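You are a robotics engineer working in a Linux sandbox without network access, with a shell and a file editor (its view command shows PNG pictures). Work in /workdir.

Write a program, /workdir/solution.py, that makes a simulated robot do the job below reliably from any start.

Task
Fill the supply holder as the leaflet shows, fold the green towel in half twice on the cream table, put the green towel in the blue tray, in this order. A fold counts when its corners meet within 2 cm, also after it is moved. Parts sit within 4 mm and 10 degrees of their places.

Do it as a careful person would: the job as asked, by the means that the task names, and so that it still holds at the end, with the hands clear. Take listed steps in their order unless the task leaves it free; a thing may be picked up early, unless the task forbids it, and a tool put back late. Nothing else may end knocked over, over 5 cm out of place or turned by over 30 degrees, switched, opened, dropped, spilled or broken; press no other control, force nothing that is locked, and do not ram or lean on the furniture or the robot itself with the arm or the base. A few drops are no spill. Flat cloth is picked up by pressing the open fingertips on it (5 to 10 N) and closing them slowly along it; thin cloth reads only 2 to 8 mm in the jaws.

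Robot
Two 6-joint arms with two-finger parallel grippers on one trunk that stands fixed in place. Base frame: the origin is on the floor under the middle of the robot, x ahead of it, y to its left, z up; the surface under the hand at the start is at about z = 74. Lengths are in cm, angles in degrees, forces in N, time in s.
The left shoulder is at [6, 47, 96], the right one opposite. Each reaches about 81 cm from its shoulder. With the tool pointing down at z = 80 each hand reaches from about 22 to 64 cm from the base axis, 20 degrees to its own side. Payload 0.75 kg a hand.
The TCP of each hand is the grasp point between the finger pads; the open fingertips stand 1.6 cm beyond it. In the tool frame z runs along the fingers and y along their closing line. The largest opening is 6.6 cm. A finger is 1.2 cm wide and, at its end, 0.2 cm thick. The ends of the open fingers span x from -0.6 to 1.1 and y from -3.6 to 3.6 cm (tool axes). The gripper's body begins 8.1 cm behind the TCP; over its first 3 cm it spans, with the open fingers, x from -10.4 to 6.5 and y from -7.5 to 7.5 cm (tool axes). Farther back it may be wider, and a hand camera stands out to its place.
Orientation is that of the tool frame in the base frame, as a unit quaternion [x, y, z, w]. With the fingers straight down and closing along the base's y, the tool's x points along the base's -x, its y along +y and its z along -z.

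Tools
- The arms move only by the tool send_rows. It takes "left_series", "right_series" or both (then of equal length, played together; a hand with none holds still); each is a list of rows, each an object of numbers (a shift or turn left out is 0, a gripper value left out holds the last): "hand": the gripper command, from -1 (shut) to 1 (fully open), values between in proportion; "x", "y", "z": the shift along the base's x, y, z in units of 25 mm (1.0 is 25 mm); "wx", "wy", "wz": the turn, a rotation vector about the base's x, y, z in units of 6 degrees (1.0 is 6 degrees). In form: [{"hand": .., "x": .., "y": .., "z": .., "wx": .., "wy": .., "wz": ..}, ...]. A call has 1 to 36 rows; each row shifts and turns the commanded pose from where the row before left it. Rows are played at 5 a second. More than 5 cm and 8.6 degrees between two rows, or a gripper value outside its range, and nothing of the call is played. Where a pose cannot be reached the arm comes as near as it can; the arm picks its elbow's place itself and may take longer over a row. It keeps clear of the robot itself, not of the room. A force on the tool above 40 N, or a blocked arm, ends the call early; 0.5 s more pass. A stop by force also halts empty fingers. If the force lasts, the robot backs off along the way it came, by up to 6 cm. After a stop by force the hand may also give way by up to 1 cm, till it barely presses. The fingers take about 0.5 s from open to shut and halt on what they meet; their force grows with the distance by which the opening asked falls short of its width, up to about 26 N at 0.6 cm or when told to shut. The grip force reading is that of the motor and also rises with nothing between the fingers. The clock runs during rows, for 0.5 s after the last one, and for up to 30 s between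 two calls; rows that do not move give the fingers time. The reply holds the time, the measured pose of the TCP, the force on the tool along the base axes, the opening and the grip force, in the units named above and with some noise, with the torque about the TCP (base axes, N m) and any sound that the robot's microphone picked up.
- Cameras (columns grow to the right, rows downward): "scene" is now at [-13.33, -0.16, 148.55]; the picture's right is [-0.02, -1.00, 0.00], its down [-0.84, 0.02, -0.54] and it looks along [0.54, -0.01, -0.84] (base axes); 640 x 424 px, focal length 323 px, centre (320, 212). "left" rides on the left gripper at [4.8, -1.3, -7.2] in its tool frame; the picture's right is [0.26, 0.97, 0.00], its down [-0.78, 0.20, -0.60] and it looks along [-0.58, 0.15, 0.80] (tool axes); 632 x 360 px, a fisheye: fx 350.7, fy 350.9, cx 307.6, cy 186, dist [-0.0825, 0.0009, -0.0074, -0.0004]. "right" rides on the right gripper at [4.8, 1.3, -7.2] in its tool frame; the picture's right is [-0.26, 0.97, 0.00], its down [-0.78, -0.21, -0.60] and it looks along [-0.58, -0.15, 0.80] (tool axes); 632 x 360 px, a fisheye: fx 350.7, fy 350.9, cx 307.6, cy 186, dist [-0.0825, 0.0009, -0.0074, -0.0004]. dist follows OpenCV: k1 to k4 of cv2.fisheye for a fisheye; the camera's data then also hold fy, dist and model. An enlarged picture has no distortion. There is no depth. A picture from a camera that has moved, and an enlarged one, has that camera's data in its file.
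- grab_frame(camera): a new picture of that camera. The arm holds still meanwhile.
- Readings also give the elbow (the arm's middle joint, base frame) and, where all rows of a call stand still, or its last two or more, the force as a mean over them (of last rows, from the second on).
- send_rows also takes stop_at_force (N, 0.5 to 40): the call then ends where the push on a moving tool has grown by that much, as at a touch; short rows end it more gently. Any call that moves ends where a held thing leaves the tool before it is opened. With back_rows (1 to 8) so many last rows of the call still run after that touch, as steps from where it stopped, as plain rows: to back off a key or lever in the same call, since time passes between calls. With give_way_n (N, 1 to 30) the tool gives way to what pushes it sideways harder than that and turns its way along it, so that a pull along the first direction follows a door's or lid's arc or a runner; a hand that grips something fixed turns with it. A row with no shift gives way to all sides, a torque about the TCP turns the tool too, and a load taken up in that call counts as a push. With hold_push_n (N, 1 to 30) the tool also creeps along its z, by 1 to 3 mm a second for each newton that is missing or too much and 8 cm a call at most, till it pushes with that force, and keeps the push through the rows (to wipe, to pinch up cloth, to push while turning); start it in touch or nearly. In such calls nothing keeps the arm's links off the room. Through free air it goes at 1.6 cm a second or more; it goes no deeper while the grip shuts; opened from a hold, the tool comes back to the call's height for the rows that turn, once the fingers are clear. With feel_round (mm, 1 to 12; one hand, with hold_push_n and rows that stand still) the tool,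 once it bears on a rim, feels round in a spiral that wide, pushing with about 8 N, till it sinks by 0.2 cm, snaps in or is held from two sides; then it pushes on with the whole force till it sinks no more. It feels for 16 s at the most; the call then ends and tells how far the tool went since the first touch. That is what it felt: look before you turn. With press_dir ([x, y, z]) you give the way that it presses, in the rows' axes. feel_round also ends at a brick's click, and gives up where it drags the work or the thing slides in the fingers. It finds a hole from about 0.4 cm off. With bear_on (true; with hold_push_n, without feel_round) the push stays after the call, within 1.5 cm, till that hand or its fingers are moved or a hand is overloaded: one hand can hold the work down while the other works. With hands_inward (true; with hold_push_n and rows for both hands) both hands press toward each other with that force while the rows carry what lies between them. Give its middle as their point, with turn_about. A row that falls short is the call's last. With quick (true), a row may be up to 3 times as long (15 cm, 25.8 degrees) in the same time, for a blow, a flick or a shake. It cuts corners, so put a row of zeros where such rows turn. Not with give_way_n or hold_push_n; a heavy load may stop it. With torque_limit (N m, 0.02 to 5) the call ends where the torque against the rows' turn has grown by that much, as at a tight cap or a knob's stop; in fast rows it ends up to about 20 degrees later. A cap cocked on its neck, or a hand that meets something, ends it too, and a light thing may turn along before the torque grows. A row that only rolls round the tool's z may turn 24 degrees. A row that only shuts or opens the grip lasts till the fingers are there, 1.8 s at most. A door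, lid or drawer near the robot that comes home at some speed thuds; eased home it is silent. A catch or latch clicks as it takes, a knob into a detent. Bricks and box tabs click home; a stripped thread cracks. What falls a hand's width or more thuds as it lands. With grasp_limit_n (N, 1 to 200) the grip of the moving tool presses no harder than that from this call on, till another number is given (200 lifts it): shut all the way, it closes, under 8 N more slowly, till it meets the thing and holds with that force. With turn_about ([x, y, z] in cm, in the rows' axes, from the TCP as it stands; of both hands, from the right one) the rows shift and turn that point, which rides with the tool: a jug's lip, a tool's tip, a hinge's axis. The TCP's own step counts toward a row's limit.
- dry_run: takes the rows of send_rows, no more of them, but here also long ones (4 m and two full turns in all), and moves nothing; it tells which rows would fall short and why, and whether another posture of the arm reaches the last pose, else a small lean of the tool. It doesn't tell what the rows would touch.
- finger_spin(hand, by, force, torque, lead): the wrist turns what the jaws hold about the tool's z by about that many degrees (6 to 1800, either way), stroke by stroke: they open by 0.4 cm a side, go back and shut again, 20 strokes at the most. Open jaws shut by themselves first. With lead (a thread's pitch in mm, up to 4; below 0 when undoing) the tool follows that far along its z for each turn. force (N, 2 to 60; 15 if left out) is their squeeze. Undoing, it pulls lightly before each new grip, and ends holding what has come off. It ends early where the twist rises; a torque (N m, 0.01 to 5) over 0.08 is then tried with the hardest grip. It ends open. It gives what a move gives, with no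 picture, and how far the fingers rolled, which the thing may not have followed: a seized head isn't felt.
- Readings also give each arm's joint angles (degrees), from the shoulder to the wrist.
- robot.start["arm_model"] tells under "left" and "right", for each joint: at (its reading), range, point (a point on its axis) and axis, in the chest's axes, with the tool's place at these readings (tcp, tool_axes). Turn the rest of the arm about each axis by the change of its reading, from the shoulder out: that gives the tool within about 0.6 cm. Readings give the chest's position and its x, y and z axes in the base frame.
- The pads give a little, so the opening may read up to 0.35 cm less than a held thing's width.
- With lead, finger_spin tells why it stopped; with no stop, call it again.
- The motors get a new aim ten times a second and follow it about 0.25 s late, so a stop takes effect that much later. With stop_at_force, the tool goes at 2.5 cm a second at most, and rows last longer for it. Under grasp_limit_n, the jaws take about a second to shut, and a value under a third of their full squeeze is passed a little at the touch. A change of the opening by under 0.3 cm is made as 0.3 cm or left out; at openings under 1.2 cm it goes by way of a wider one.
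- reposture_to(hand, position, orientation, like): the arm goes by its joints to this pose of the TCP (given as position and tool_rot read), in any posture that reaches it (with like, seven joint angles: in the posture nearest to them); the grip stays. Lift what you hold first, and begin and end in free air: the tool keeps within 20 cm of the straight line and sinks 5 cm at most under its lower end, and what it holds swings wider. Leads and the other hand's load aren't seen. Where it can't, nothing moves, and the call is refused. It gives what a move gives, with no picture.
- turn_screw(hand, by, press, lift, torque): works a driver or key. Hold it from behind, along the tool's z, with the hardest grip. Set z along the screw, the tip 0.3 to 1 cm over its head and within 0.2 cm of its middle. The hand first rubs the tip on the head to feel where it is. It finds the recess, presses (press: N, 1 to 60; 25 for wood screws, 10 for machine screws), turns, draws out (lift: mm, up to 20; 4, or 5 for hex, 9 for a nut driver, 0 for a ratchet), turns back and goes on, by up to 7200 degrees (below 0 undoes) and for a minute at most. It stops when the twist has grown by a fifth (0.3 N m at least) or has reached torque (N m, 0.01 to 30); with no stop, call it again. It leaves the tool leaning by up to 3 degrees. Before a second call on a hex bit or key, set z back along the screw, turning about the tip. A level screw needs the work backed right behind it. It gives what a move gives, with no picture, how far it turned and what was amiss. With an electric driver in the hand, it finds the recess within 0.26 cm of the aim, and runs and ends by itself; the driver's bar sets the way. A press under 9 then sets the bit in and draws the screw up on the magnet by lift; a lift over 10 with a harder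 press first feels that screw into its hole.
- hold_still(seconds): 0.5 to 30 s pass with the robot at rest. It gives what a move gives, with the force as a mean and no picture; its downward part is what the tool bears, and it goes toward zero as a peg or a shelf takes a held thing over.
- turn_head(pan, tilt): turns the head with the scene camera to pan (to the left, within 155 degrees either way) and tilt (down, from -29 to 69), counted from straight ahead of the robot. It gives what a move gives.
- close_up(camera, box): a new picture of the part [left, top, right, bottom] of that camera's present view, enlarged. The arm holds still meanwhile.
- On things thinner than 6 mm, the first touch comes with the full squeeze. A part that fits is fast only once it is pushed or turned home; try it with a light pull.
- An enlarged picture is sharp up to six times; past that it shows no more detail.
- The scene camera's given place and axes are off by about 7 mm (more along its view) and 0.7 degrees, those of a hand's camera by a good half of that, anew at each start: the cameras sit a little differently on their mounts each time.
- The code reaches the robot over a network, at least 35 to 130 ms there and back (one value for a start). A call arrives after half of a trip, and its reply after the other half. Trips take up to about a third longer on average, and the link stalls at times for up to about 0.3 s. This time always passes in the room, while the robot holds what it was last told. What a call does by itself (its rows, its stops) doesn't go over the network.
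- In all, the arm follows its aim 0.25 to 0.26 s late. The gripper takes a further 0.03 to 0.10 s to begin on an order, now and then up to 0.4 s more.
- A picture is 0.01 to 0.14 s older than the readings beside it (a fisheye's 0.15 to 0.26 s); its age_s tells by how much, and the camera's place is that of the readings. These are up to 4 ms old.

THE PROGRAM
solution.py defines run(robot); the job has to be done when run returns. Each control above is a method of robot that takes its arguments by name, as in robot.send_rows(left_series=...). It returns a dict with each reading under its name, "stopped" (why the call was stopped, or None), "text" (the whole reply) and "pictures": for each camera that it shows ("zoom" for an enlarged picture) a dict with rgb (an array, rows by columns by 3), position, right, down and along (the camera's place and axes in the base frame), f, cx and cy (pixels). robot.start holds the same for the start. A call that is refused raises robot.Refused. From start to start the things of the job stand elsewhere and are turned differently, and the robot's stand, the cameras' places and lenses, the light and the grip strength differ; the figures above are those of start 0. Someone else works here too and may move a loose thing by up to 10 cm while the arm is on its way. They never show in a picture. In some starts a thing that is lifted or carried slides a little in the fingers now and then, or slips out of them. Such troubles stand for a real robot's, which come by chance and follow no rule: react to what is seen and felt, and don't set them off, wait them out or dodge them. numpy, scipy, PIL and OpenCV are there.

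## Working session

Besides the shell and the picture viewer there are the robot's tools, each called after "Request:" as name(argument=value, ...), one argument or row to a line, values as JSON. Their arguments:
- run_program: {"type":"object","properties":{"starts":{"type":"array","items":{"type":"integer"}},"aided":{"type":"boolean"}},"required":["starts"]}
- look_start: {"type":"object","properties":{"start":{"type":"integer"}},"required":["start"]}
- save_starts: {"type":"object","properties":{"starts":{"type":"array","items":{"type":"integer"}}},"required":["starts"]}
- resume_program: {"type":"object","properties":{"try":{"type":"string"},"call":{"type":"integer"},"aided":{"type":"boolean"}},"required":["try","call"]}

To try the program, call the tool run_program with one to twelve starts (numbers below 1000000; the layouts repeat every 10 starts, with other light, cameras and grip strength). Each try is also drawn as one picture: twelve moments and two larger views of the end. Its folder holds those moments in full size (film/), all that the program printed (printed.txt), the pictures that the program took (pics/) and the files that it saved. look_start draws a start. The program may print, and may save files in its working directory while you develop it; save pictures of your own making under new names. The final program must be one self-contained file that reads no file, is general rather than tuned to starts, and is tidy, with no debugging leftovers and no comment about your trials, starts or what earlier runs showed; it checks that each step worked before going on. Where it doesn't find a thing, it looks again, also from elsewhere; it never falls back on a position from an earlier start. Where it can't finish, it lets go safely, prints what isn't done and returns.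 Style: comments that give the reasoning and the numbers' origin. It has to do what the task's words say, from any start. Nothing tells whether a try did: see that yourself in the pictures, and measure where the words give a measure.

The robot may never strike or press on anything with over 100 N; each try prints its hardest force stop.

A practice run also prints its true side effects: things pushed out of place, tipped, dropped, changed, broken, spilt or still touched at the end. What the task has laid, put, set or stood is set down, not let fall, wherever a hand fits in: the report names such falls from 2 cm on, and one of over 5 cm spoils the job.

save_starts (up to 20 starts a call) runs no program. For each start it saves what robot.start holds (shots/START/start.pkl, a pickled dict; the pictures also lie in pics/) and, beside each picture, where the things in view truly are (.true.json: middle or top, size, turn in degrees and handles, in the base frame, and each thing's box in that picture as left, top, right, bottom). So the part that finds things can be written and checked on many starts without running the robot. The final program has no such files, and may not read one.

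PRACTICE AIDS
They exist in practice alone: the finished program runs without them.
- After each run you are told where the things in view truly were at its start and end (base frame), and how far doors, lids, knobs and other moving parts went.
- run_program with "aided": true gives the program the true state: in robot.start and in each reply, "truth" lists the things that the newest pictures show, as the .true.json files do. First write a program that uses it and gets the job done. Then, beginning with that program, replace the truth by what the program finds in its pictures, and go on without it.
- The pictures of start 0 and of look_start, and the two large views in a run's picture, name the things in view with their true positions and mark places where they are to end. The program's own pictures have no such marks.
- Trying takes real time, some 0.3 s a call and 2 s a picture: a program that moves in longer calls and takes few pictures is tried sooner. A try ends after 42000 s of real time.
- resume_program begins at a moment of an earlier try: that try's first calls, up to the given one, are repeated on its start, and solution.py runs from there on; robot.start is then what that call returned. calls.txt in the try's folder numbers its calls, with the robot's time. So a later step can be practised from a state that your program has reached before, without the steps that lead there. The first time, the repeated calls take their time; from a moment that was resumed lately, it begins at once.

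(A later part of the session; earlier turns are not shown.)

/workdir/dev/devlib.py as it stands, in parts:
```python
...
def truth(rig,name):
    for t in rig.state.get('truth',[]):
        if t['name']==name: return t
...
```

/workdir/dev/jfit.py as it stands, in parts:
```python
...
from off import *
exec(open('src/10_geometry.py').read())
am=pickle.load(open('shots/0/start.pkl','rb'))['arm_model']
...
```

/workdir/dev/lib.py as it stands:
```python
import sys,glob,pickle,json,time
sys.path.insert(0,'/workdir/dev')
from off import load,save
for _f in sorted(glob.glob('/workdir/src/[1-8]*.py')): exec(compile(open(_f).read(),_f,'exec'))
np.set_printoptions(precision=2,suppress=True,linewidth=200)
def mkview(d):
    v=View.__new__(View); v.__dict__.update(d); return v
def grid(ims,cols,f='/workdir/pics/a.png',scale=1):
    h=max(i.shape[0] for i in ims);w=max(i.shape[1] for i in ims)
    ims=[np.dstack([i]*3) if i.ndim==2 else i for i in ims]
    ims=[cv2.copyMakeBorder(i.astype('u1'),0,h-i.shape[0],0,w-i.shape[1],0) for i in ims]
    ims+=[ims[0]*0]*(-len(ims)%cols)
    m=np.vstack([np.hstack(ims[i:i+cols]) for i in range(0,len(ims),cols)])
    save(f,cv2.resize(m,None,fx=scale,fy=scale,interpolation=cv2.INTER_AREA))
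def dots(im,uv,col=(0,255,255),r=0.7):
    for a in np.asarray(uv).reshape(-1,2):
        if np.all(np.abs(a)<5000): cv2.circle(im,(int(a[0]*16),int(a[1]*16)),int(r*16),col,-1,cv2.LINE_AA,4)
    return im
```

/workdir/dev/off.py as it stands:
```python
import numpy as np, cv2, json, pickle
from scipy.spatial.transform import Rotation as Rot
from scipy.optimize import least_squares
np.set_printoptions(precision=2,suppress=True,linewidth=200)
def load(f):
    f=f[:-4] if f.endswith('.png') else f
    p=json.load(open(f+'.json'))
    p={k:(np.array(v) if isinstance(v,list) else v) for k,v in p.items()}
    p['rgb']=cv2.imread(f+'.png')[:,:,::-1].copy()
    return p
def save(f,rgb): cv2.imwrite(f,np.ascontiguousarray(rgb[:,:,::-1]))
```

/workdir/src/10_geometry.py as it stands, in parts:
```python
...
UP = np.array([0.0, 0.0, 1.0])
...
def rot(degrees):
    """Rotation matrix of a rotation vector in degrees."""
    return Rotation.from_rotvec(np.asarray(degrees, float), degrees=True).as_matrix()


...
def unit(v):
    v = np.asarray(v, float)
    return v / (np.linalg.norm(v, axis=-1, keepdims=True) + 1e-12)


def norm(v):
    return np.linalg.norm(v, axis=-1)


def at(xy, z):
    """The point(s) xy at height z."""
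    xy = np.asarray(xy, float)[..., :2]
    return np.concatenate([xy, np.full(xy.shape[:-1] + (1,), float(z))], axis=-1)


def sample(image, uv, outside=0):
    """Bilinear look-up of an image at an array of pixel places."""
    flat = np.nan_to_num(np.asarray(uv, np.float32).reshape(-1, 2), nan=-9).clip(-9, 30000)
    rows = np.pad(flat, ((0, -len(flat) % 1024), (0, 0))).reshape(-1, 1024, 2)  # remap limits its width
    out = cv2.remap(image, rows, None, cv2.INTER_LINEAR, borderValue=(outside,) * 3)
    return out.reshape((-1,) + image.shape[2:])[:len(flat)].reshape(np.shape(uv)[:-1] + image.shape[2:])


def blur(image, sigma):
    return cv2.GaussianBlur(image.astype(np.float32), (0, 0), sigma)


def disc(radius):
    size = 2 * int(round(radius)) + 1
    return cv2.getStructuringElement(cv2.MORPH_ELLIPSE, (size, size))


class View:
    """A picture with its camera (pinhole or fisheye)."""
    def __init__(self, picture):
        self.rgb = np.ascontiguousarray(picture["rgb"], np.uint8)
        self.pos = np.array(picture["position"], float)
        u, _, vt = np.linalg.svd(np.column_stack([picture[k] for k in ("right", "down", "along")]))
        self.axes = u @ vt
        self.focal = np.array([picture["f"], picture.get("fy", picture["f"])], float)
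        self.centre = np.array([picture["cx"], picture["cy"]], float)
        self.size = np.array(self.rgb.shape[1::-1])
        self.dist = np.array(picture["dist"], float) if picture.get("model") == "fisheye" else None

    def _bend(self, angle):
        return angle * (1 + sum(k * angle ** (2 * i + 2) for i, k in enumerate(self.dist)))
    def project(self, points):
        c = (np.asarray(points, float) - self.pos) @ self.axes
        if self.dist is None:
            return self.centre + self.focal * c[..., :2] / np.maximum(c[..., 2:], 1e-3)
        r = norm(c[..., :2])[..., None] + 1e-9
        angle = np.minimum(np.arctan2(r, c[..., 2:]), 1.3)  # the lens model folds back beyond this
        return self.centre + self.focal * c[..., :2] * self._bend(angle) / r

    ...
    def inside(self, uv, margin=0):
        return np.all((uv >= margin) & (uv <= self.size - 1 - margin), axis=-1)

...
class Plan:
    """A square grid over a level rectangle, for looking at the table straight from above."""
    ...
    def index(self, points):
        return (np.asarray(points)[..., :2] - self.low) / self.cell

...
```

View /workdir/pics/a.png

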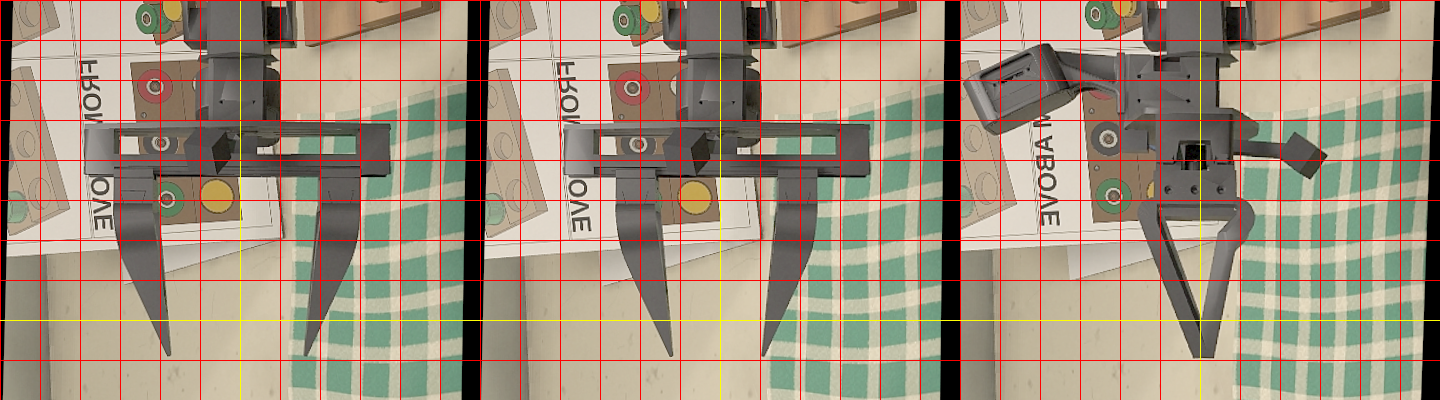

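View /workdir/pics/b.png

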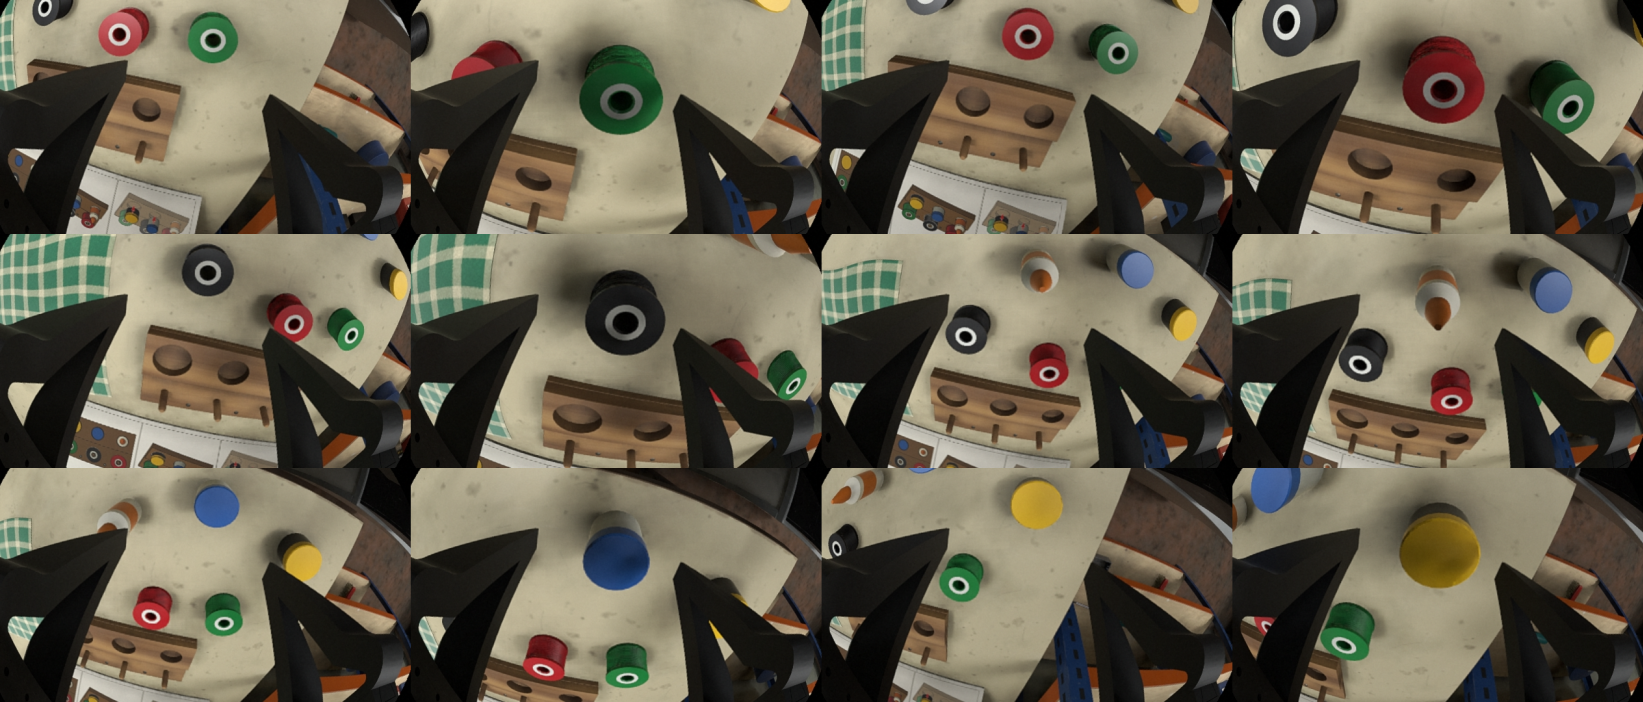

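```bash
cd /workdir
python3 - <<'E'
exec(open('/workdir/dev/lib.py').read())
H,V=pickle.load(open('runs/024_start101/data.pkl','rb'))
T={t['name']:t for t in pickle.load(open('runs/023_start101/truth.pkl','rb'))}
ims=[]
def crop(k,name,half=4.5):
    v=mkview(V[k][1]); c=np.array(T[name]['centre'])+[-.2,-.6,0]
    d=unit(c-v.pos); r=unit(np.cross(d,UP)); up=np.cross(r,d)
    a,b=np.meshgrid(np.linspace(-half,half,400),np.linspace(half,-half,400))
    im=sample(v.rgb,v.project(c+a[...,None]*r+b[...,None]*up)); return (255*(im/255.)**0.7).astype('u1')
ims=[crop(1,'green wire spool',3.5),crop(9,'green wire spool',3.5),crop(9,'red wire spool',3.5),crop(7,'glue bottle'),crop(8,'glue bottle',5),crop(9,'blue fuse jar',3.5),crop(11,'yellow grease pot',3.5),crop(8,'yellow grease pot',3.5)]
v=View(load('runs/023_start101/pics/006_zoom'))
grid(ims,4)
E
```

```text
(no output)
```

View /workdir/pics/a.png

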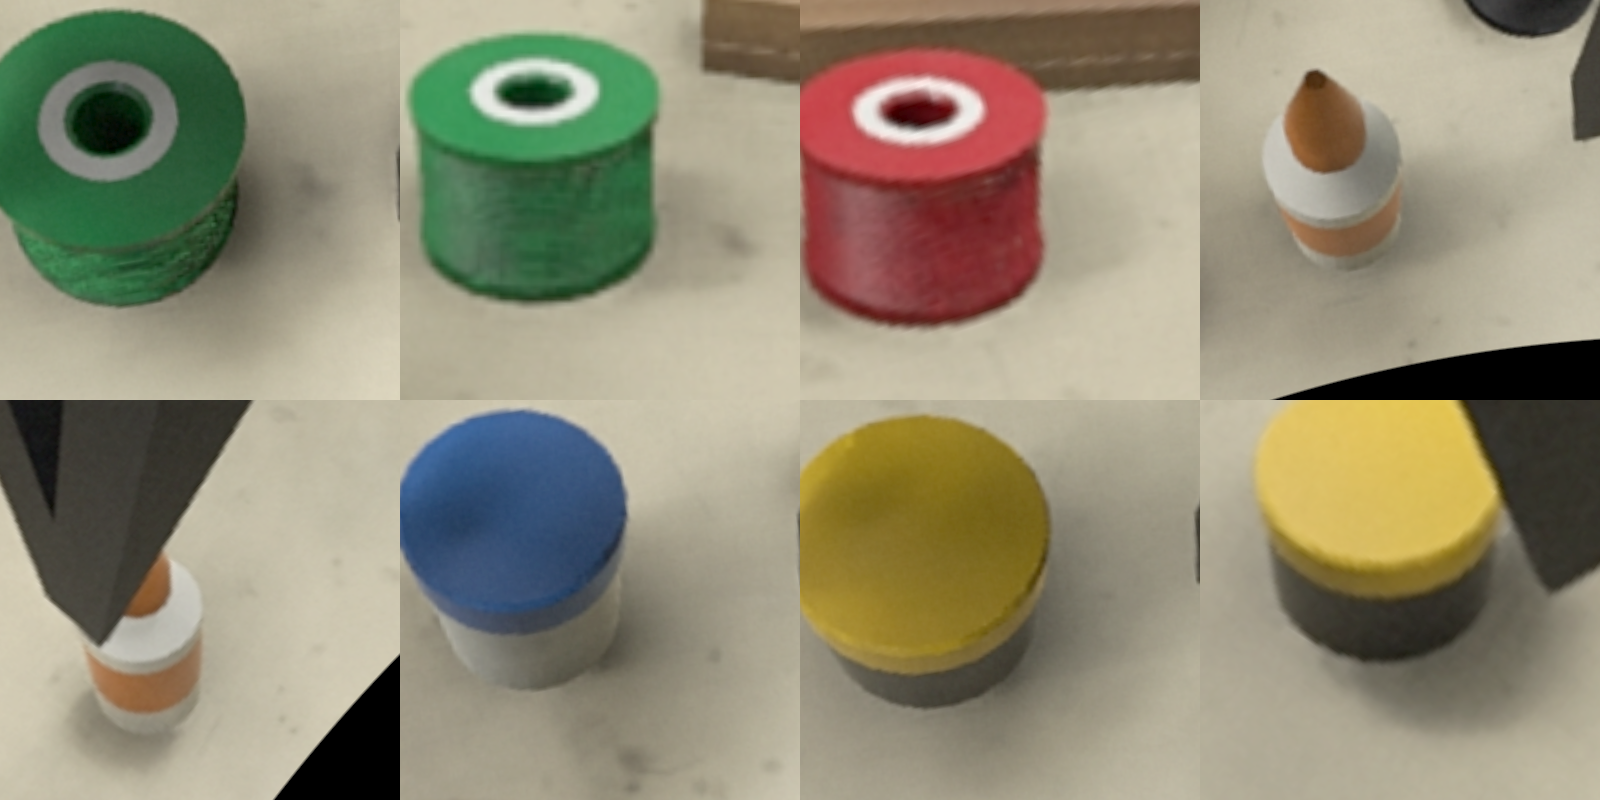

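```bash
cd /workdir; python3 - <<'E'
exec(open('/workdir/dev/lib.py').read())
for s in range(100,112):
    for f in ('005_scene','006_zoom','000_left'):
        v=View(load(f'runs/023_start{s}/pics/{f}'))
        T={t['name']:t for t in pickle.load(open(f'runs/023_start{s}/truth.pkl','rb'))}
        tx=T['cream table']['top'][0]
        P=Plan([tx-28,24],[tx,58],1,74).points; uv=v.project(P); ok=v.inside(uv)
        px=sample(v.rgb,uv)[ok]
        if len(px)>50: print(s,f,np.median(px,0),end=' | ')
    print()
# colour statistics of tops
H,V=pickle.load(open('runs/024_start101/data.pkl','rb'))
T={t['name']:t for t in pickle.load(open('runs/023_start101/truth.pkl','rb'))}
v=View(load('runs/023_start101/pics/006_zoom'))
import colorsys
def hsv(c): h,s,w=colorsys.rgb_to_hsv(*(np.array(c)/255.)); return f"{np.array(c).astype(int)} h{h*360:.0f} s{s:.2f} v{w:.2f}"
for n,(x,y) in dict(table=(400,330),green=(243,217),red=(325,215),black=(408,236),yellow=(168,285),blue=(252,315),jarbody=(258,338),potbody=(178,308),cap=(340,278),shoulder=(345,292),label=(352,308),wood=(400,135),wood2=(365,172),woodfront=(400,182),leaf=(520,75),towel=(600,200)).items(): print(n,hsv(v.rgb[y-1:y+2,x-1:x+2].mean((0,1))))
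E
```

```text
100 005_scene [168. 157. 123.] | 100 006_zoom [136. 126.  96.] | 100 000_left [189. 176. 143.] | 
101 005_scene [204. 182. 144.] | 101 006_zoom [154. 137. 105.] | 101 000_left [157. 144. 121.] | 
102 005_scene [206.  182.5 140. ] | 102 006_zoom [154.  135.5  99. ] | 102 000_left [227. 202. 155.] | 
103 005_scene [219. 214. 177.] | 103 006_zoom [175. 171. 140.] | 103 000_left [175. 172. 147.] | 
104 005_scene [232.5 213.  180. ] | 104 006_zoom [173. 157. 131.] | 104 000_left [205.  191.  161.5] | 
105 005_scene [188. 180. 152.] | 105 006_zoom [150. 143. 118.] | 105 000_left [163. 140. 114.] | 
106 005_scene [164. 147. 110.] | 106 006_zoom [125. 109.  80.] | 106 000_left [184. 173. 138.] | 
107 005_scene [192. 187. 152.] | 107 006_zoom [135. 129. 103.] | 107 000_left [200.  166.  131.5] | 
108 005_scene [183. 176. 146.] | 108 006_zoom [146.5 141.  113. ] | 108 000_left [192. 175. 142.] | 
109 005_scene [199.  187.  152.5] | 109 006_zoom [163. 151. 121.] | 109 000_left [214.5 194.5 166. ] | 
110 005_scene [202. 196. 160.] | 110 006_zoom [147. 141. 112.] | 110 000_left [199.  184.  152.5] | 
111 005_scene [195. 177. 134.] | 111 006_zoom [143.  128.   92.5] | 111 000_left [231. 205. 154.] | 
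table [169 151 118] h39 s0.30 v0.66
green [ 32 106  47] h133 s0.70 v0.42
red [160  35  36] h360 s0.78 v0.63
black [42 39 37] h22 s0.13 v0.17
yellow [203 154  36] h42 s0.82 v0.80
blue [ 56  87 138] h217 s0.59 v0.54
jarbody [65 60 46] h42 s0.30 v0.26
potbody [29 26 18] h41 s0.37 v0.12
cap [112  54  14] h24 s0.87 v0.44
shoulder [169 157 138] h37 s0.19 v0.67
label [88 46 19] h24 s0.78 v0.35
wood [114  82  54] h28 s0.53 v0.45
wood2 [117  83  55] h27 s0.53 v0.46
woodfront [66 45 25] h29 s0.61 v0.26
leaf [188 175 155] h36 s0.18 v0.74
towel [ 65 111  81] h140 s0.42 v0.44
```

```bash
cd /workdir; git init -q 2>/dev/null; printf "runs\nshots\npics\nstart0\n" > .gitignore; git add -A >/dev/null; git -c user.name=a -c user.email=a@b commit -qm wip
cat > src/15_things.py <<'E'

# ---------------------------------------------------------------- shapes of the things

class Solid:
    """A rigid thing with a pose; subclasses give its shape in its own axes."""

    def __init__(self, pos, axes=np.eye(3)):
        self.pos, self.axes = np.array(pos, float), axes

    def local(self, points):
        return (points - self.pos) @ self.axes

    def world(self, points):
        return self.pos + np.asarray(points, float) @ self.axes.T

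    def posed(self, pos, axes):
        thing = copy.copy(self)
        thing.pos, thing.axes = np.array(pos, float), axes
        return thing

    def moved(self, change, pivot):
        turn = rot(change[:3])
        return self.posed(pivot + turn @ (self.pos - pivot) + change[3:], turn @ self.axes)

    def distance(self, points):
        """Signed distance of points from the surface (a lower bound off the corners)."""
        return self.gap(self.local(points))


def box_gap(points, low, high):
    return np.maximum(np.subtract(low, points), points - high).max(-1)


def line(a, b, step=0.3):
    """Points along an edge, ends left out, each with the edge's direction."""
    a, b = np.array(a, float), np.array(b, float)
    count = max(int(norm(b - a) / step), 1)
    points = a + (np.arange(count)[:, None] + 0.5) / count * (b - a)
    return np.hstack([points, np.tile(unit(b - a), (count, 1))])


def ring(centre, radius, step=0.25):
    a = np.linspace(0, 2 * np.pi, max(int(2 * np.pi * radius / step), 8), endpoint=False)
    out, along = np.c_[np.cos(a), np.sin(a), 0 * a], np.c_[-np.sin(a), np.cos(a), 0 * a]
    return np.hstack([np.array(centre) + radius * out, along])


def flanks(foot, lower, upper, eye):
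    """The two outlines, seen from eye, of an upright cone between the rings lower and upper (height, radius)."""
    (z0, r0), (z1, r1) = lower, upper
    towards = eye - at(foot, 0)
    slope = (r1 - r0) / (z1 - z0)
    cosine = (r0 + slope * (towards[2] - z0)) / max(norm(towards[:2]), 1e-6)
    if abs(cosine) >= 1:
        return []
    ways = [rot([0, 0, s * np.degrees(np.arccos(cosine))]) @ unit(at(towards, 0)) for s in (-1, 1)]
    return [line(at(foot, z0) + r0 * way, at(foot, z1) + r1 * way, 0.2) for way in ways]


class Part(Solid):
    """A round part, its origin in the middle of its foot. Its profile runs from the foot's rim up and then
    in over the top, as (height, radius, colour of the band that ends there)."""

    def __init__(self, name, colour, profile):
        super().__init__(np.zeros(3))
        self.name, self.colour, self.profile = name, colour, profile
        self.height, self.radius = max(p[0] for p in profile), max(p[1] for p in profile)
        self.bands = [(a[:2], b[:2], b[2]) for a, b in zip(profile, profile[1:])]

    def gap(self, points):
        side = [p for a, b, _ in self.bands if b[0] > a[0] for p in (a, b)]
        z = points[..., 2]
        radius = np.interp(z, [p[0] for p in side], [p[1] for p in side])
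        return np.maximum(norm(points[..., :2]) - radius, np.maximum(-z, z - self.height))

    def edges(self, eye):
        found = [ring([0, 0, z], r) for z, r, _ in self.profile if r > 0]
        return np.vstack(found + [e for a, b, _ in self.bands if b[0] > a[0] for e in flanks([0, 0], a, b, eye)])

    def patches(self):
        """Sample points of the surface with their normals, areas and colours."""
        out = []
        for (z0, r0), (z1, r1), colour in self.bands:
            length = np.hypot(z1 - z0, r1 - r0)
            rings = int(np.ceil(length / 0.9)) if colour else 0
            for t in (np.arange(rings) + 0.5) / max(rings, 1):
                z, r = z0 + t * (z1 - z0), r0 + t * (r1 - r0)
                for way in ring([0, 0, 0], 1, 0.6)[:, :3]:
                    normal = (way * (z1 - z0) - UP * (r1 - r0)) / length
                    out.append((way * r + UP * z, normal, r * length / rings, colour))
        return [np.array(column) for column in zip(*out)]


def spool(colour):
    return Part(f"{colour} spool", colour, [(0, 2.2, None), (3.0, 2.2, colour), (3.0, 1.15, colour),
                                            (3.0, 0.7, "white"), (3.0, 0, None)])


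# The supplies in the order of the leaflet's steps; sizes as measured in close pictures.
PARTS = [spool("red"), spool("black"), spool("green"),
         Part("glue bottle", "orange", [(0, 1.5, None), (0.9, 1.5, None), (3.6, 1.5, "orange"), (4.3, 1.5, None),
                                        (5.4, 0.85, "white"), (6.3, 0.85, "orange"), (7.8, 0.2, "orange"), (7.8, 0, None)]),
         Part("grease pot", "yellow", [(0, 2.1, None), (2.5, 2.1, "black"), (2.5, 2.15, None), (3.3, 2.15, "yellow"),
                                       (3.3, 0, "yellow")]),
         Part("fuse jar", "blue", [(0, 1.75, None), (3.4, 1.75, None), (3.4, 1.8, None), (4.2, 1.8, "blue"),
                                   (4.2, 0, "blue")])]


class Holder(Solid):
    """The supply holder, its origin at the middle of its front foot edge and x towards its back: a plate
    with a raised rail of three pockets in front and three pegs behind (measured in close pictures)."""

    WIDTH, DEPTH, FLOOR = 21.0, 12.24, 0.57
    RAIL_DEPTH, RAIL_TOP = 6.0, 1.74
    POCKETS = [(3.09, 7.28, 1.64), (3.09, 0, 1.89), (3.09, -7.28, 2.24)]   # x, y, radius; left to right
    PEGS = [(9.46, 7.28, 0.5), (9.46, 0, 0.5), (9.46, -7.28, 0.5)]
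    PEG_TOP, PEG_TAPER = 3.99, 0.6

    def gap(self, points):
        half, z = self.WIDTH / 2, points[..., 2]
        plate = box_gap(points, [0, -half, 0], [self.DEPTH, half, self.FLOOR])
        rail = box_gap(points, [0, -half, 0], [self.RAIL_DEPTH, half, self.RAIL_TOP])
        for x, y, r in self.POCKETS:
            rail = np.maximum(rail, r - norm(points[..., :2] - [x, y]))
        pegs = [np.maximum(norm(points[..., :2] - [x, y]) - r, z - self.PEG_TOP) for x, y, r in self.PEGS]
        return np.min([plate, rail] + pegs, axis=0)

    def edges(self, eye):
        half, back, rail, floor, top = self.WIDTH / 2, self.DEPTH, self.RAIL_DEPTH, self.FLOOR, self.RAIL_TOP
        found = [line([x, -half, z], [x, half, z]) for x, z in ((0, 0), (0, top), (rail, top), (back, floor))]
        for y in (-half, half):
            found += [line([x0, y, z], [x1, y, z]) for x0, x1, z in ((0, rail, top), (rail, back, floor), (0, back, 0))]
        for x, y, r in self.POCKETS:
            found += [ring([x, y, top], r), ring([x, y, floor], r)]
        for x, y, r in self.PEGS:
            found += flanks([x, y], (floor, r), (self.PEG_TOP - self.PEG_TAPER, r), eye) + [ring([x, y, floor], r)]
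        return np.vstack(found)


class Tray(Solid):
    """The blue tray, its origin in the middle of its foot and x along its length."""

    HALF, HEIGHT, WALL, FLOOR = np.array([13.0, 10.0]), 3.5, 0.3, 0.4

    def gap(self, points):
        hollow = box_gap(points, at(self.WALL - self.HALF, self.FLOOR), at(self.HALF - self.WALL, 99))
        return np.maximum(box_gap(points, at(-self.HALF, 0), at(self.HALF, self.HEIGHT)), -hollow)

    def edges(self, eye):
        corners = self.HALF * [[1, 1], [1, -1], [-1, -1], [-1, 1], [1, 1]]
        return np.vstack([line(at(a, z), at(b, z), 0.5) for a, b in zip(corners, corners[1:]) for z in (0, self.HEIGHT)])


# ---------------------------------------------------------------- seeing

# Hue (degrees), saturation and brightness (table = 1) of each colour, once the picture is balanced on the table.
COLOURS = {"red": ((-25, 10), (0.42, 2), (0.2, 9)), "orange": ((15, 34), (0.6, 2), (0.3, 9)),
           "yellow": ((38, 58), (0.56, 2), (0.4, 9)), "green": ((100, 170), (0.3, 2), (0.12, 9)),
           "blue": ((198, 238), (0.33, 2), (0.15, 9)), "wood": ((17, 38), (0.4, 0.7), (0.25, 1.0)),
           "black": ((-99, 999), (-1, 0.5), (-1, 0.42)), "white": ((-99, 999), (-1, 0.19), (0.6, 9)),
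           "cream": ((28, 62), (0.15, 0.37), (0.55, 1.5))}
CREAM = np.array([1.0, 0.93, 0.75])


def table_colour(view):
    """Exposure and colour cast differ between pictures; the bare table is the commonest pale yellowish tone."""
    rgb = view.rgb[::3, ::3].astype(np.float32)
    hue, saturation, value = cv2.cvtColor(rgb, cv2.COLOR_RGB2HSV).reshape(-1, 3).T
    pale = (hue > 25) & (hue < 70) & (saturation > 0.14) & (saturation < 0.42) & (value > 60)
    if pale.sum() < 100:
        return 160 * CREAM
    return np.median(rgb.reshape(-1, 3)[pale & (value >= np.percentile(value[pale], 40))], axis=0)


def colour_map(view, name):
    """For each pixel, from 0 to 1, how well it has that colour."""
    if name not in view.maps:
        if "hsv" not in view.maps:
            balanced = blur(view.rgb, 0.7) * (CREAM / table_colour(view))
            view.maps["hsv"] = cv2.cvtColor(balanced.astype(np.float32), cv2.COLOR_RGB2HSV)
            view.maps["hsv"][..., 0] = (view.maps["hsv"][..., 0] + 60) % 360 - 60
        low, high = np.array(COLOURS[name], np.float32).T
        hsv = view.maps["hsv"]
        view.maps[name] = np.clip(0.5 + np.minimum(hsv - low, high - hsv) / np.float32([6, 0.1, 0.15]), 0, 1).prod(2)
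    return view.maps[name]


def part_scores(view, part, feet, mask=None):
    """How well the picture shows the part, turned as it is now, with its foot at each of the places feet.

    1 is a full match of its colours with none of its main colour round about; mask marks hidden pixels.
    """
    points, normals, areas, colours = part.patches()
    points, normals = feet[:, None] + points @ part.axes.T, normals @ part.axes.T
    weights = areas * np.clip((unit(view.pos - points) * normals).sum(2) - 0.15, 0, None)
    uv = view.project(points)
    whole = weights.sum(1)
    weights = weights * view.inside(uv) * (1 if mask is None else 1 - sample(mask, uv))
    match = np.zeros(weights.shape)
    for colour in set(colours):
        match[:, colours == colour] = sample(colour_map(view, colour), uv[:, colours == colour])
    score = 0
    for colour in set(colours):  # each colour has to be there, however small its area
        own = colours == colour
        score = score + ((weights * match)[:, own].sum(1) / (weights[:, own].sum(1) + 0.02 * whole)) / len(set(colours))
    halo = feet[:, None] + ring([0, 0, part.height], part.profile[-2][1] + 0.5 if part.height > 5 else part.radius + 0.5, 0.8)[:, :3] @ part.axes.T
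    beyond = (unit(view.pos - halo) * unit(halo - halo.mean(1, keepdims=True))).sum(2) < 0
    uv = view.project(halo)
    spill = sample(colour_map(view, part.colour), uv) * (1 if mask is None else 1 - sample(mask, uv))
    return (score - 0.5 * (spill * beyond).sum(1) / (beyond.sum(1) + 1)) * (weights.sum(1) > 0.4 * whole)


def edge_offsets(image, uv, normals, reach):
    """How far along its normal the nearest clear step of colour lies from each pixel; NaN where there is none."""
    steps = np.arange(-reach - 1, reach + 1.01, 0.5)
    across = uv[:, None] + steps[:, None] * normals[:, None]
    along = normals[:, None, ::-1] * [1, -1]
    profile = np.mean([sample(image, across + k * along) for k in (-1.5, 0, 1.5)], axis=0)
    slope, steps = norm(profile[:, 2:] - profile[:, :-2]), steps[1:-1]
    best, rows = np.argmax((slope * np.exp(-0.5 * (steps / reach) ** 2))[:, 1:-1], 1) + 1, np.arange(len(uv))
    a, b, c = (slope[rows, best + k] for k in (-1, 0, 1))
    offsets = steps[best] + 0.25 * np.clip((a - c) / (a - 2 * b + c - 1e-9), -1, 1)
    return np.where((b > 3.5) & (b >= a) & (b >= c), offsets, np.nan)


def seen_edges(view, thing, others=(), mask=None):
    """The thing's edge points that nothing hides in this picture: places, pixels, and the edges' normals there."""
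    edges = thing.edges(thing.local(view.pos))
    points, tangents = thing.world(edges[:, :3]), edges[:, 3:] @ thing.axes.T
    uv = view.project(points)
    sight = points[:, None] + unit(view.pos - points)[:, None] * np.geomspace(0.12, 11, 22)[:, None]
    clear = view.inside(uv, 5) & (thing.distance(sight).min(1) > -0.02)
    for other in others:
        clear &= other.distance(sight).min(1) > 0.15
    if mask is not None:
        clear &= sample(mask, uv) == 0
    along = unit(view.project(points + 0.01 * tangents) - uv)
    return points[clear], uv[clear], along[clear, ::-1] * [1, -1]


def align(view, thing, spread, reaches, pivot=None, start=None, others=(), mask=None):
    """Turn (about pivot) and shift a thing till its edges lie on the picture's.

    spread is how far each of the six may be expected to be off, reaches are the search widths in pixels.
    Returns the change and the share of the visible edge points that found an edge within 1.2 pixels.
    """
    pivot = thing.pos if pivot is None else pivot
    change, share = np.zeros(6) if start is None else np.array(start, float), 0.0
    image, prior = blur(view.rgb, 0.7), np.diag(1 / np.maximum(spread, 1e-3) ** 2)
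    for reach in reaches:
        points, uv, normals = seen_edges(view, thing.moved(change, pivot), others, mask)
        if len(points) < 20:
            return change, 0.0
        offsets = edge_offsets(image, uv, normals, reach)
        found = np.isfinite(offsets)
        arms = points - pivot - change[3:]
        moves = [np.cross(np.radians(e), arms) for e in np.eye(3)] + list(np.eye(3))
        slopes = np.column_stack([((view.project(points + 0.01 * m) - uv) * normals).sum(1) * 100 for m in moves])[found]
        step, offsets = np.zeros(6), offsets[found]
        for _ in range(6):  # Cauchy weights; neighbouring points err alike, so each counts for a tenth
            weights = 0.1 / ((0.2 * reach) ** 2 + (offsets - slopes @ step) ** 2)
            step = np.linalg.solve((slopes.T * weights) @ slopes + prior, (slopes.T * weights) @ offsets - prior @ change)
        change = change + step
        share = np.sum(np.abs(offsets - slopes @ step) < 1.2) / len(points)
    return change, share
E
python3 - <<'E'
import re
s=open('src/10_geometry.py').read()
s=s.replace('''if picture.get("model") == "fisheye" else None
''','''if picture.get("model") == "fisheye" else None
        self.maps = {}  # colour maps, made when first needed
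''')
open('src/10_geometry.py','w').write(s)
s=open('dev/lib.py').read()
s=s.replace("v.__dict__.update(d); return v","v.__dict__.update(d); v.maps={}; return v")
open('dev/lib.py','w').write(s)
E
cat > dev/t_parts.py <<'E'
exec(open('/workdir/dev/lib.py').read())
N={'red spool':'red wire spool','black spool':'black wire spool','green spool':'green wire spool','glue bottle':'glue bottle','grease pot':'yellow grease pot','fuse jar':'blue fuse jar'}
ims=[]
for s in range(100,112):
    v=View(load(f'runs/023_start{s}/pics/006_zoom'))
    T={t['name']:t for t in pickle.load(open(f'runs/023_start{s}/truth.pkl','rb'))}
    tx=T['cream table']['top'][0]
    feet=Plan([tx-35,10],[tx+12,62],0.5,74).points.reshape(-1,3); im=v.rgb.copy(); out=[];E=[]
    t0=time.time()
    for p in PARTS:
        sc=part_scores(v,p,feet); k=sc.argmax(); second=sc[norm(feet-feet[k])>3].max()
        q=p.posed(feet[k],np.eye(3)); ch,sh=align(v,q,[0,0,0,.5,.5,0],(5,3,2)); q=q.moved(ch,q.pos)
        E.append(q.pos[:2]-T[N[p.name]]['centre'][:2]); out.append(f"{sc[k]:.2f}/{second:.2f}/{sh:.2f}")
        dots(im,seen_edges(v,q)[1],r=0.5)
    E=np.array(E); print(s,*out,E.mean(0),np.abs(E-E.mean(0)).max().round(2),f"{time.time()-t0:.1f}s"); ims.append(im)
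grid(ims[:4],2)
E
python3 dev/t_parts.py
```

```text
100 0.69/0.42/0.78 0.76/0.43/0.79 0.90/0.42/0.83 0.83/0.48/0.51 0.83/0.47/0.70 0.97/0.67/0.77 [-0.48  0.35] 0.24 1.5s
101 0.88/0.42/0.91 0.91/0.42/0.92 0.78/0.54/0.88 0.80/0.48/0.59 0.85/0.47/0.77 0.97/0.44/0.71 [0.91 1.54] 0.2 1.4s
102 0.55/0.42/0.67 0.78/0.42/0.61 0.68/0.42/0.70 0.76/0.47/0.46 0.82/0.47/0.48 0.94/0.67/0.61 [-0.18 -0.42] 0.42 1.1s
103 0.82/0.42/0.92 0.89/0.42/0.87 0.77/0.42/0.87 0.77/0.49/0.53 0.83/0.47/0.72 0.97/0.67/0.73 [1.23 0.87] 0.49 1.1s
104 0.59/0.43/0.82 0.91/0.42/0.80 0.85/0.43/0.78 0.75/0.47/0.52 0.83/0.47/0.62 0.96/0.67/0.77 [-0.04 -0.79] 0.2 1.1s
105 0.71/0.42/0.75 0.79/0.42/0.74 0.83/0.42/0.75 0.79/0.48/0.56 0.80/0.47/0.61 0.95/0.67/0.68 [-0.77 -0.1 ] 0.33 1.2s
106 0.79/0.42/0.86 0.77/0.42/0.83 0.86/0.42/0.82 0.87/0.48/0.47 0.86/0.47/0.65 0.98/0.67/0.60 [-1.64  0.05] 0.26 1.5s
107 0.70/0.41/0.88 0.89/0.41/0.87 0.87/0.41/0.94 0.78/0.47/0.57 0.90/0.47/0.74 0.97/0.67/0.80 [ 0.84 -0.94] 0.25 1.6s
108 0.82/0.42/0.84 0.86/0.46/0.86 0.90/0.42/0.82 0.87/0.48/0.46 0.84/0.47/0.67 0.95/0.69/0.56 [-0.1  -0.59] 0.26 1.5s
109 0.72/0.42/0.92 0.90/0.41/0.89 0.61/0.42/0.89 0.81/0.48/0.59 0.84/0.47/0.72 0.98/0.67/0.77 [ 1.25 -0.45] 0.16 1.2s
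110 0.69/0.42/0.84 0.78/0.44/0.83 0.74/0.42/0.80 0.77/0.47/0.55 0.83/0.47/0.64 0.92/0.68/0.67 [ 0.84 -1.07] 0.11 1.3s
111 0.64/0.43/0.88 0.91/0.43/0.81 0.91/0.53/0.79 0.81/0.48/0.56 0.80/0.47/0.69 0.96/0.55/0.71 [1.06 0.96] 0.35 1.3sbash: git: command not found
bash: git: command not found
```

```bash
cd /workdir; python3 - <<'E'
s=open('src/15_things.py').read()
a=s.index("    score = 0\n    for colour in set(colours):"); b=s.index("def edge_offsets")
s=s[:a]+'''    score = np.ones(len(feet))
    for colour in set(colours):  # each colour has to be there, however small its area; a hidden one tells nothing
        own = colours == colour
        score *= ((weights * match)[:, own].sum(1) + 0.007 * whole) / (weights[:, own].sum(1) + 0.01 * whole)
    halo = ring([0, 0, part.height], part.top_radius + 0.6, 0.8)[:, :3] @ part.axes.T
    outward, halo = unit(halo - halo.mean(0)), feet[:, None] + halo
    uv = view.project(halo)
    beyond = ((unit(view.pos - halo) * outward).sum(2) < 0) * view.inside(uv) * (1 if mask is None else 1 - sample(mask, uv))
    spill = (sample(colour_map(view, part.colour), uv) * beyond).sum(1) / (beyond.sum(1) + 0.5)
    return score ** (1 / len(set(colours))) * (1 - spill) * (weights.sum(1) > 0.5 * whole)


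def best_foot(view, part, feet, mask=None):
    """The best of these places for the part, refined between them, and its score."""
    scores = part_scores(view, part, feet, mask)
    fine = feet[np.argsort(scores)[-6:], None] + at(list(itertools.product(np.arange(-0.3, 0.31, 0.15), repeat=2)), 0)
    scores = part_scores(view, part, fine.reshape(-1, 3), mask)
    return fine.reshape(-1, 3)[scores.argmax()], scores.max()


'''+s[b:]
s=s.replace('''        self.bands = [(a[:2]''','''        self.top_radius = max(p[1] for p in profile if p[0] == self.height)
        self.bands = [(a[:2]''')
open('src/15_things.py','w').write(s)
E
cat > dev/fit_parts.py <<'E'
exec(open('/workdir/dev/lib.py').read())
N={'red spool':'red wire spool','black spool':'black wire spool','green spool':'green wire spool','glue bottle':'glue bottle','grease pot':'yellow grease pot','fuse jar':'blue fuse jar'}
H,V=pickle.load(open('runs/024_start101/data.pkl','rb'))
T={t['name']:t for t in pickle.load(open('runs/023_start101/truth.pkl','rb'))}
views=[mkview(d) for n,d,t,p in V]
occ=cv2.dilate((np.max([v.rgb.max(2) for v in views],0)<90).astype('u1'),disc(5))
ims=[]
for group in ([0,1,2],[3],[4],[5]):
    obs=[]
    for i in group:
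        p=PARTS[i]
        for v in views:
            c=at(T[N[p.name]]['centre'],74)+[.9,1.5,0]
            f,sc=best_foot(v,p,Plan(c-2,c+2,.4,74).points.reshape(-1,3),occ)
            if sc>0.5: obs.append([v,f,sc])
    print([round(o[2],2) for o in obs])
    p0=PARTS[group[0]]; prof=np.array([q[:2] for q in p0.profile],float); pr0=prof.copy(); cols=[q[2] for q in p0.profile]
    for reach in (8,6,4,3,3,2,2):
        p=Part('','',[(*a,c) for a,c in zip(prof,cols)]); rows=[]
        for j,(v,f,_) in enumerate(obs):
            q=p.posed(f,np.eye(3)); P,uv,n=seen_edges(v,q,mask=occ); off=edge_offsets(blur(v.rgb,.7),uv,n,reach); L=q.local(P)
            zr=np.c_[L[:,2],norm(L[:,:2])]; out=unit(at(L,0))
            sl=lambda m:((v.project(P+.01*m)-uv)*n).sum(1)*100
            J=np.zeros((len(P),2*len(prof)+3*len(obs))); sz,sr=sl(UP),sl(out)
            for k in range(len(P)):
                d=norm(prof-zr[k]); a=d.argmin()
                if d[a]<1e-4: J[k,2*a]=sz[k];J[k,2*a+1]=sr[k]
                else:
                    a=np.nonzero(prof[:,0]<zr[k,0])[0][-1]; t=(zr[k,0]-prof[a,0])/(prof[a+1,0]-prof[a,0]); J[k,2*a+1]=sr[k]*(1-t);J[k,2*a+3]=sr[k]*t
            for a in range(3): J[:,2*len(prof)+3*j+a]=sl(np.eye(3)[a])
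            ok=np.isfinite(off); rows.append(np.c_[J,off][ok])
        M=np.vstack(rows);J,o=M[:,:-1],M[:,-1]; x=np.zeros(J.shape[1])
        sig=np.full(prof.shape,.3); sig[pr0[:,0]==pr0[:,0].max(),0]=1e-3; sig[0,0]=1e-3; sig[-1]=1e-3
        sig[np.nonzero(pr0[:,1]==pr0[:,1].max())[0][-1],1]=1e-3
        sig=np.r_[sig.ravel(),np.tile([9,9,.3],len(obs))]; cur=np.r_[(prof-pr0).ravel(),np.concatenate([o_[1]*[0,0,1]-[0,0,74] for o_ in obs])]
        for _ in range(8):
            w=0.3/((.2*reach)**2+(o-J@x)**2); x=np.linalg.solve((J.T*w)@J+np.diag(1/sig**2),(J.T*w)@o-cur/sig**2)
        prof=prof+x[:prof.size].reshape(-1,2); prof[:,0]=np.maximum.accumulate(prof[:,0])
        for j,o_ in enumerate(obs): o_[1]=o_[1]+x[prof.size+3*j:][:3]
    print(p0.name,prof.round(2).tolist(),np.median(abs(o-J@x)),[round(o_[1][2]-74,2) for o_ in obs])
    obs.sort(key=lambda o:norm(o[0].pos-o[1]))
    for v,f,_ in (obs[0],obs[len(obs)//2]):
        q=p.posed(f,np.eye(3)); uv=seen_edges(v,q,mask=occ)[1]; c=(uv.max(0)+uv.min(0))/2; k=380/np.ptp(uv,axis=0).max()
        im=cv2.warpAffine(v.rgb,np.array([[k,0,200-k*c[0]],[0,k,200-k*c[1]]]),(400,400),flags=cv2.INTER_CUBIC); ims.append(dots((255*(im/255)**.7).astype('u1'),(uv-c)*k+200,r=1))
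grid(ims,4)
E
python3 dev/fit_parts.py
```

```text
[np.float64(0.99), np.float64(0.99), np.float64(0.89), np.float64(0.95), np.float64(0.96), np.float64(0.96), np.float64(0.95), np.float64(0.89), np.float64(0.97), np.float64(0.83), np.float64(0.93), np.float64(0.99), np.float64(0.85), np.float64(0.99), np.float64(0.99), np.float64(0.98), np.float64(0.99), np.float64(0.92), np.float64(0.91), np.float64(0.98), np.float64(0.96), np.float64(0.99), np.float64(0.98), np.float64(0.99), np.float64(0.98)]
red spool [[-0.0, 2.19], [3.0, 2.2], [3.0, 1.11], [3.0, 0.69], [3.0, 0.0]] 0.10730275289014521 [np.float64(0.0), np.float64(0.07), np.float64(0.12), np.float64(0.19), np.float64(0.11), np.float64(0.16), np.float64(0.0), np.float64(0.12), np.float64(-0.04), np.float64(-0.06), np.float64(0.08), np.float64(0.12), np.float64(0.13), np.float64(0.05), np.float64(0.1), np.float64(-0.01), np.float64(0.07), np.float64(0.13), np.float64(0.17), np.float64(0.21), np.float64(0.23), np.float64(0.07), np.float64(0.09), np.float64(-0.01), np.float64(0.1)]
[np.float64(0.56), np.float64(0.63), np.float64(0.69), np.float64(0.88), np.float64(0.91)]
glue bottle [[-0.0, 1.28], [1.51, 1.5], [3.94, 1.51], [4.58, 1.5], [5.37, 0.79], [6.06, 0.81], [7.8, 0.19], [7.8, 0.0]] 0.11725055735411248 [np.float64(0.17), np.float64(0.08), np.float64(0.13), np.float64(0.05), np.float64(-0.0)]
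[np.float64(0.94), np.float64(0.98), np.float64(0.99), np.float64(0.98), np.float64(0.84), np.float64(0.97)]
grease pot [[0.0, 2.07], [2.36, 2.14], [2.37, 2.14], [3.3, 2.15], [3.3, 0.0]] 0.13902056552288242 [np.float64(-0.05), np.float64(-0.07), np.float64(-0.04), np.float64(-0.14), np.float64(-0.27), np.float64(-0.05)]
[np.float64(0.58), np.float64(0.82), np.float64(1.0), np.float64(1.0), np.float64(1.0)]
fuse jar [[0.0, 1.71], [3.21, 1.77], [3.24, 1.78], [4.2, 1.8], [4.2, 0.0]] 0.1382389056656007 [np.float64(0.08), np.float64(0.05), np.float64(-0.04), np.float64(-0.03), np.float64(-0.06)]
```

View /workdir/pics/a.png

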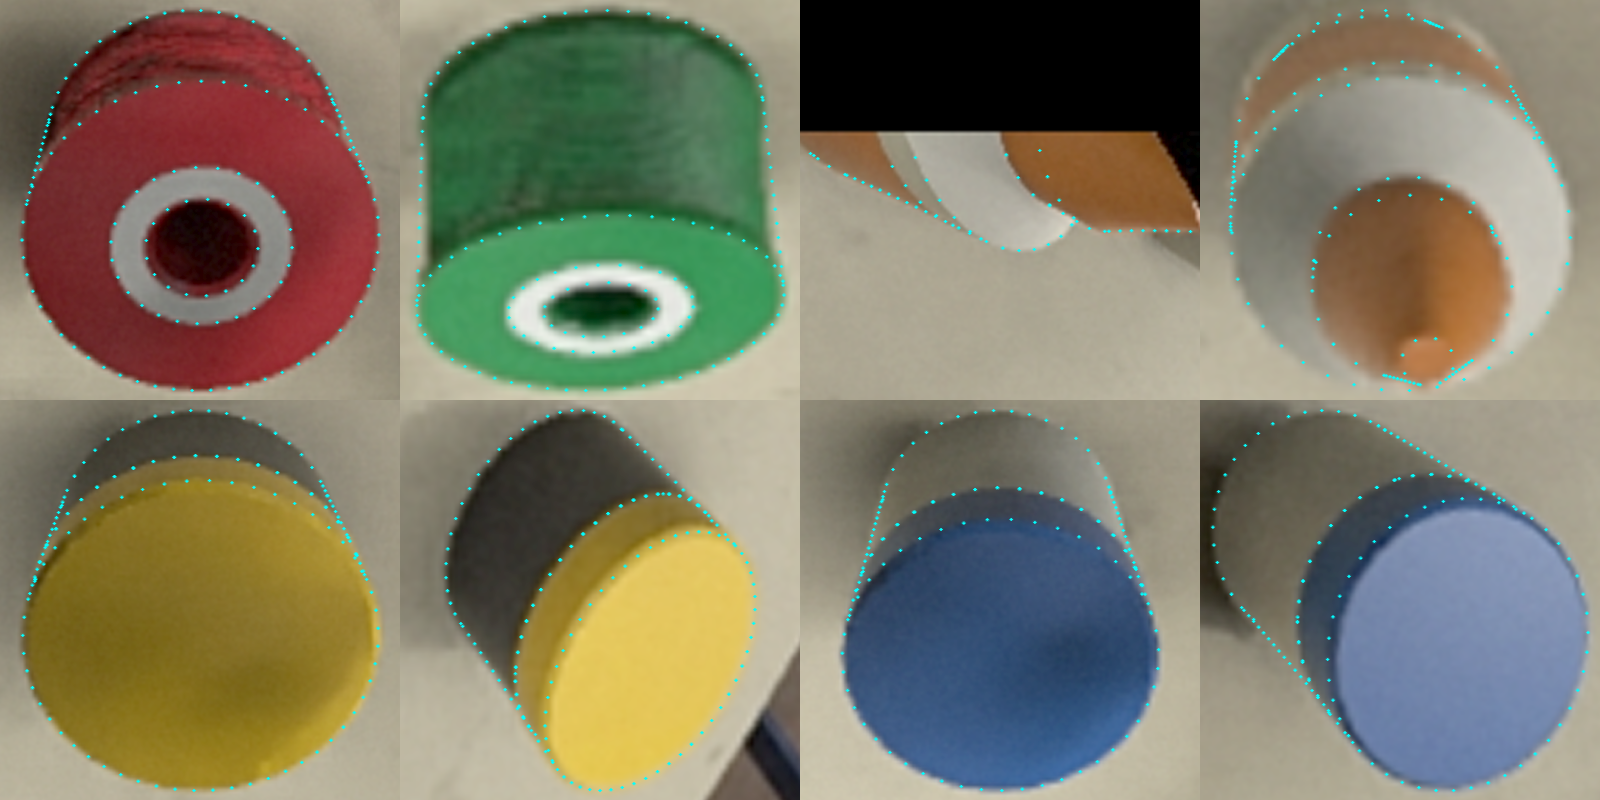

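```bash
cd /workdir; python3 - <<'E'
s=open('src/15_things.py').read()
a=s.index('PARTS = ['); b=s.index("class Holder")
s=s[:a]+'''PARTS = [spool("red"), spool("black"), spool("green"),
         Part("glue bottle", "orange", [(0, 1.45, None), (1.5, 1.5, None), (3.94, 1.5, "orange"), (4.58, 1.5, None),
                                        (5.37, 0.8, "white"), (6.06, 0.8, "orange"), (7.8, 0.19, "orange"),
                                        (7.8, 0, None)]),
         Part("grease pot", "yellow", [(0, 2.07, None), (2.36, 2.14, "black"), (3.3, 2.15, "yellow"), (3.3, 0, "yellow")]),
         Part("fuse jar", "blue", [(0, 1.71, None), (3.22, 1.78, None), (4.2, 1.8, "blue"), (4.2, 0, "blue")])]


'''+s[b:]
s=s.replace("(3.0, 1.15, colour)","(3.0, 1.11, colour)").replace('(3.0, 0.7, "white")','(3.0, 0.69, "white")')
open('src/15_things.py','w').write(s)
E
python3 - <<'E'
exec(open('/workdir/dev/lib.py').read())
ims=[]
C=dict(cream=(120,110,60),white=(255,255,255),wood=(200,90,200),green=(0,255,0),blue=(0,80,255),red=(255,0,0),yellow=(255,255,0),orange=(255,140,0))
for f in ['023_start100/pics/005_scene','023_start103/pics/005_scene','023_start104/pics/005_scene','023_start107/pics/005_scene','003_start0/pics/004_zoom','003_start0/pics/005_zoom']:
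    v=View(load('runs/'+f)); im=sum(colour_map(v,k)[...,None]*np.array(c) for k,c in C.items()).clip(0,255); ims.append(im)
ims[-2]=v.rgb
grid(ims,2,scale=1)
E
```

```text
(no output)
```

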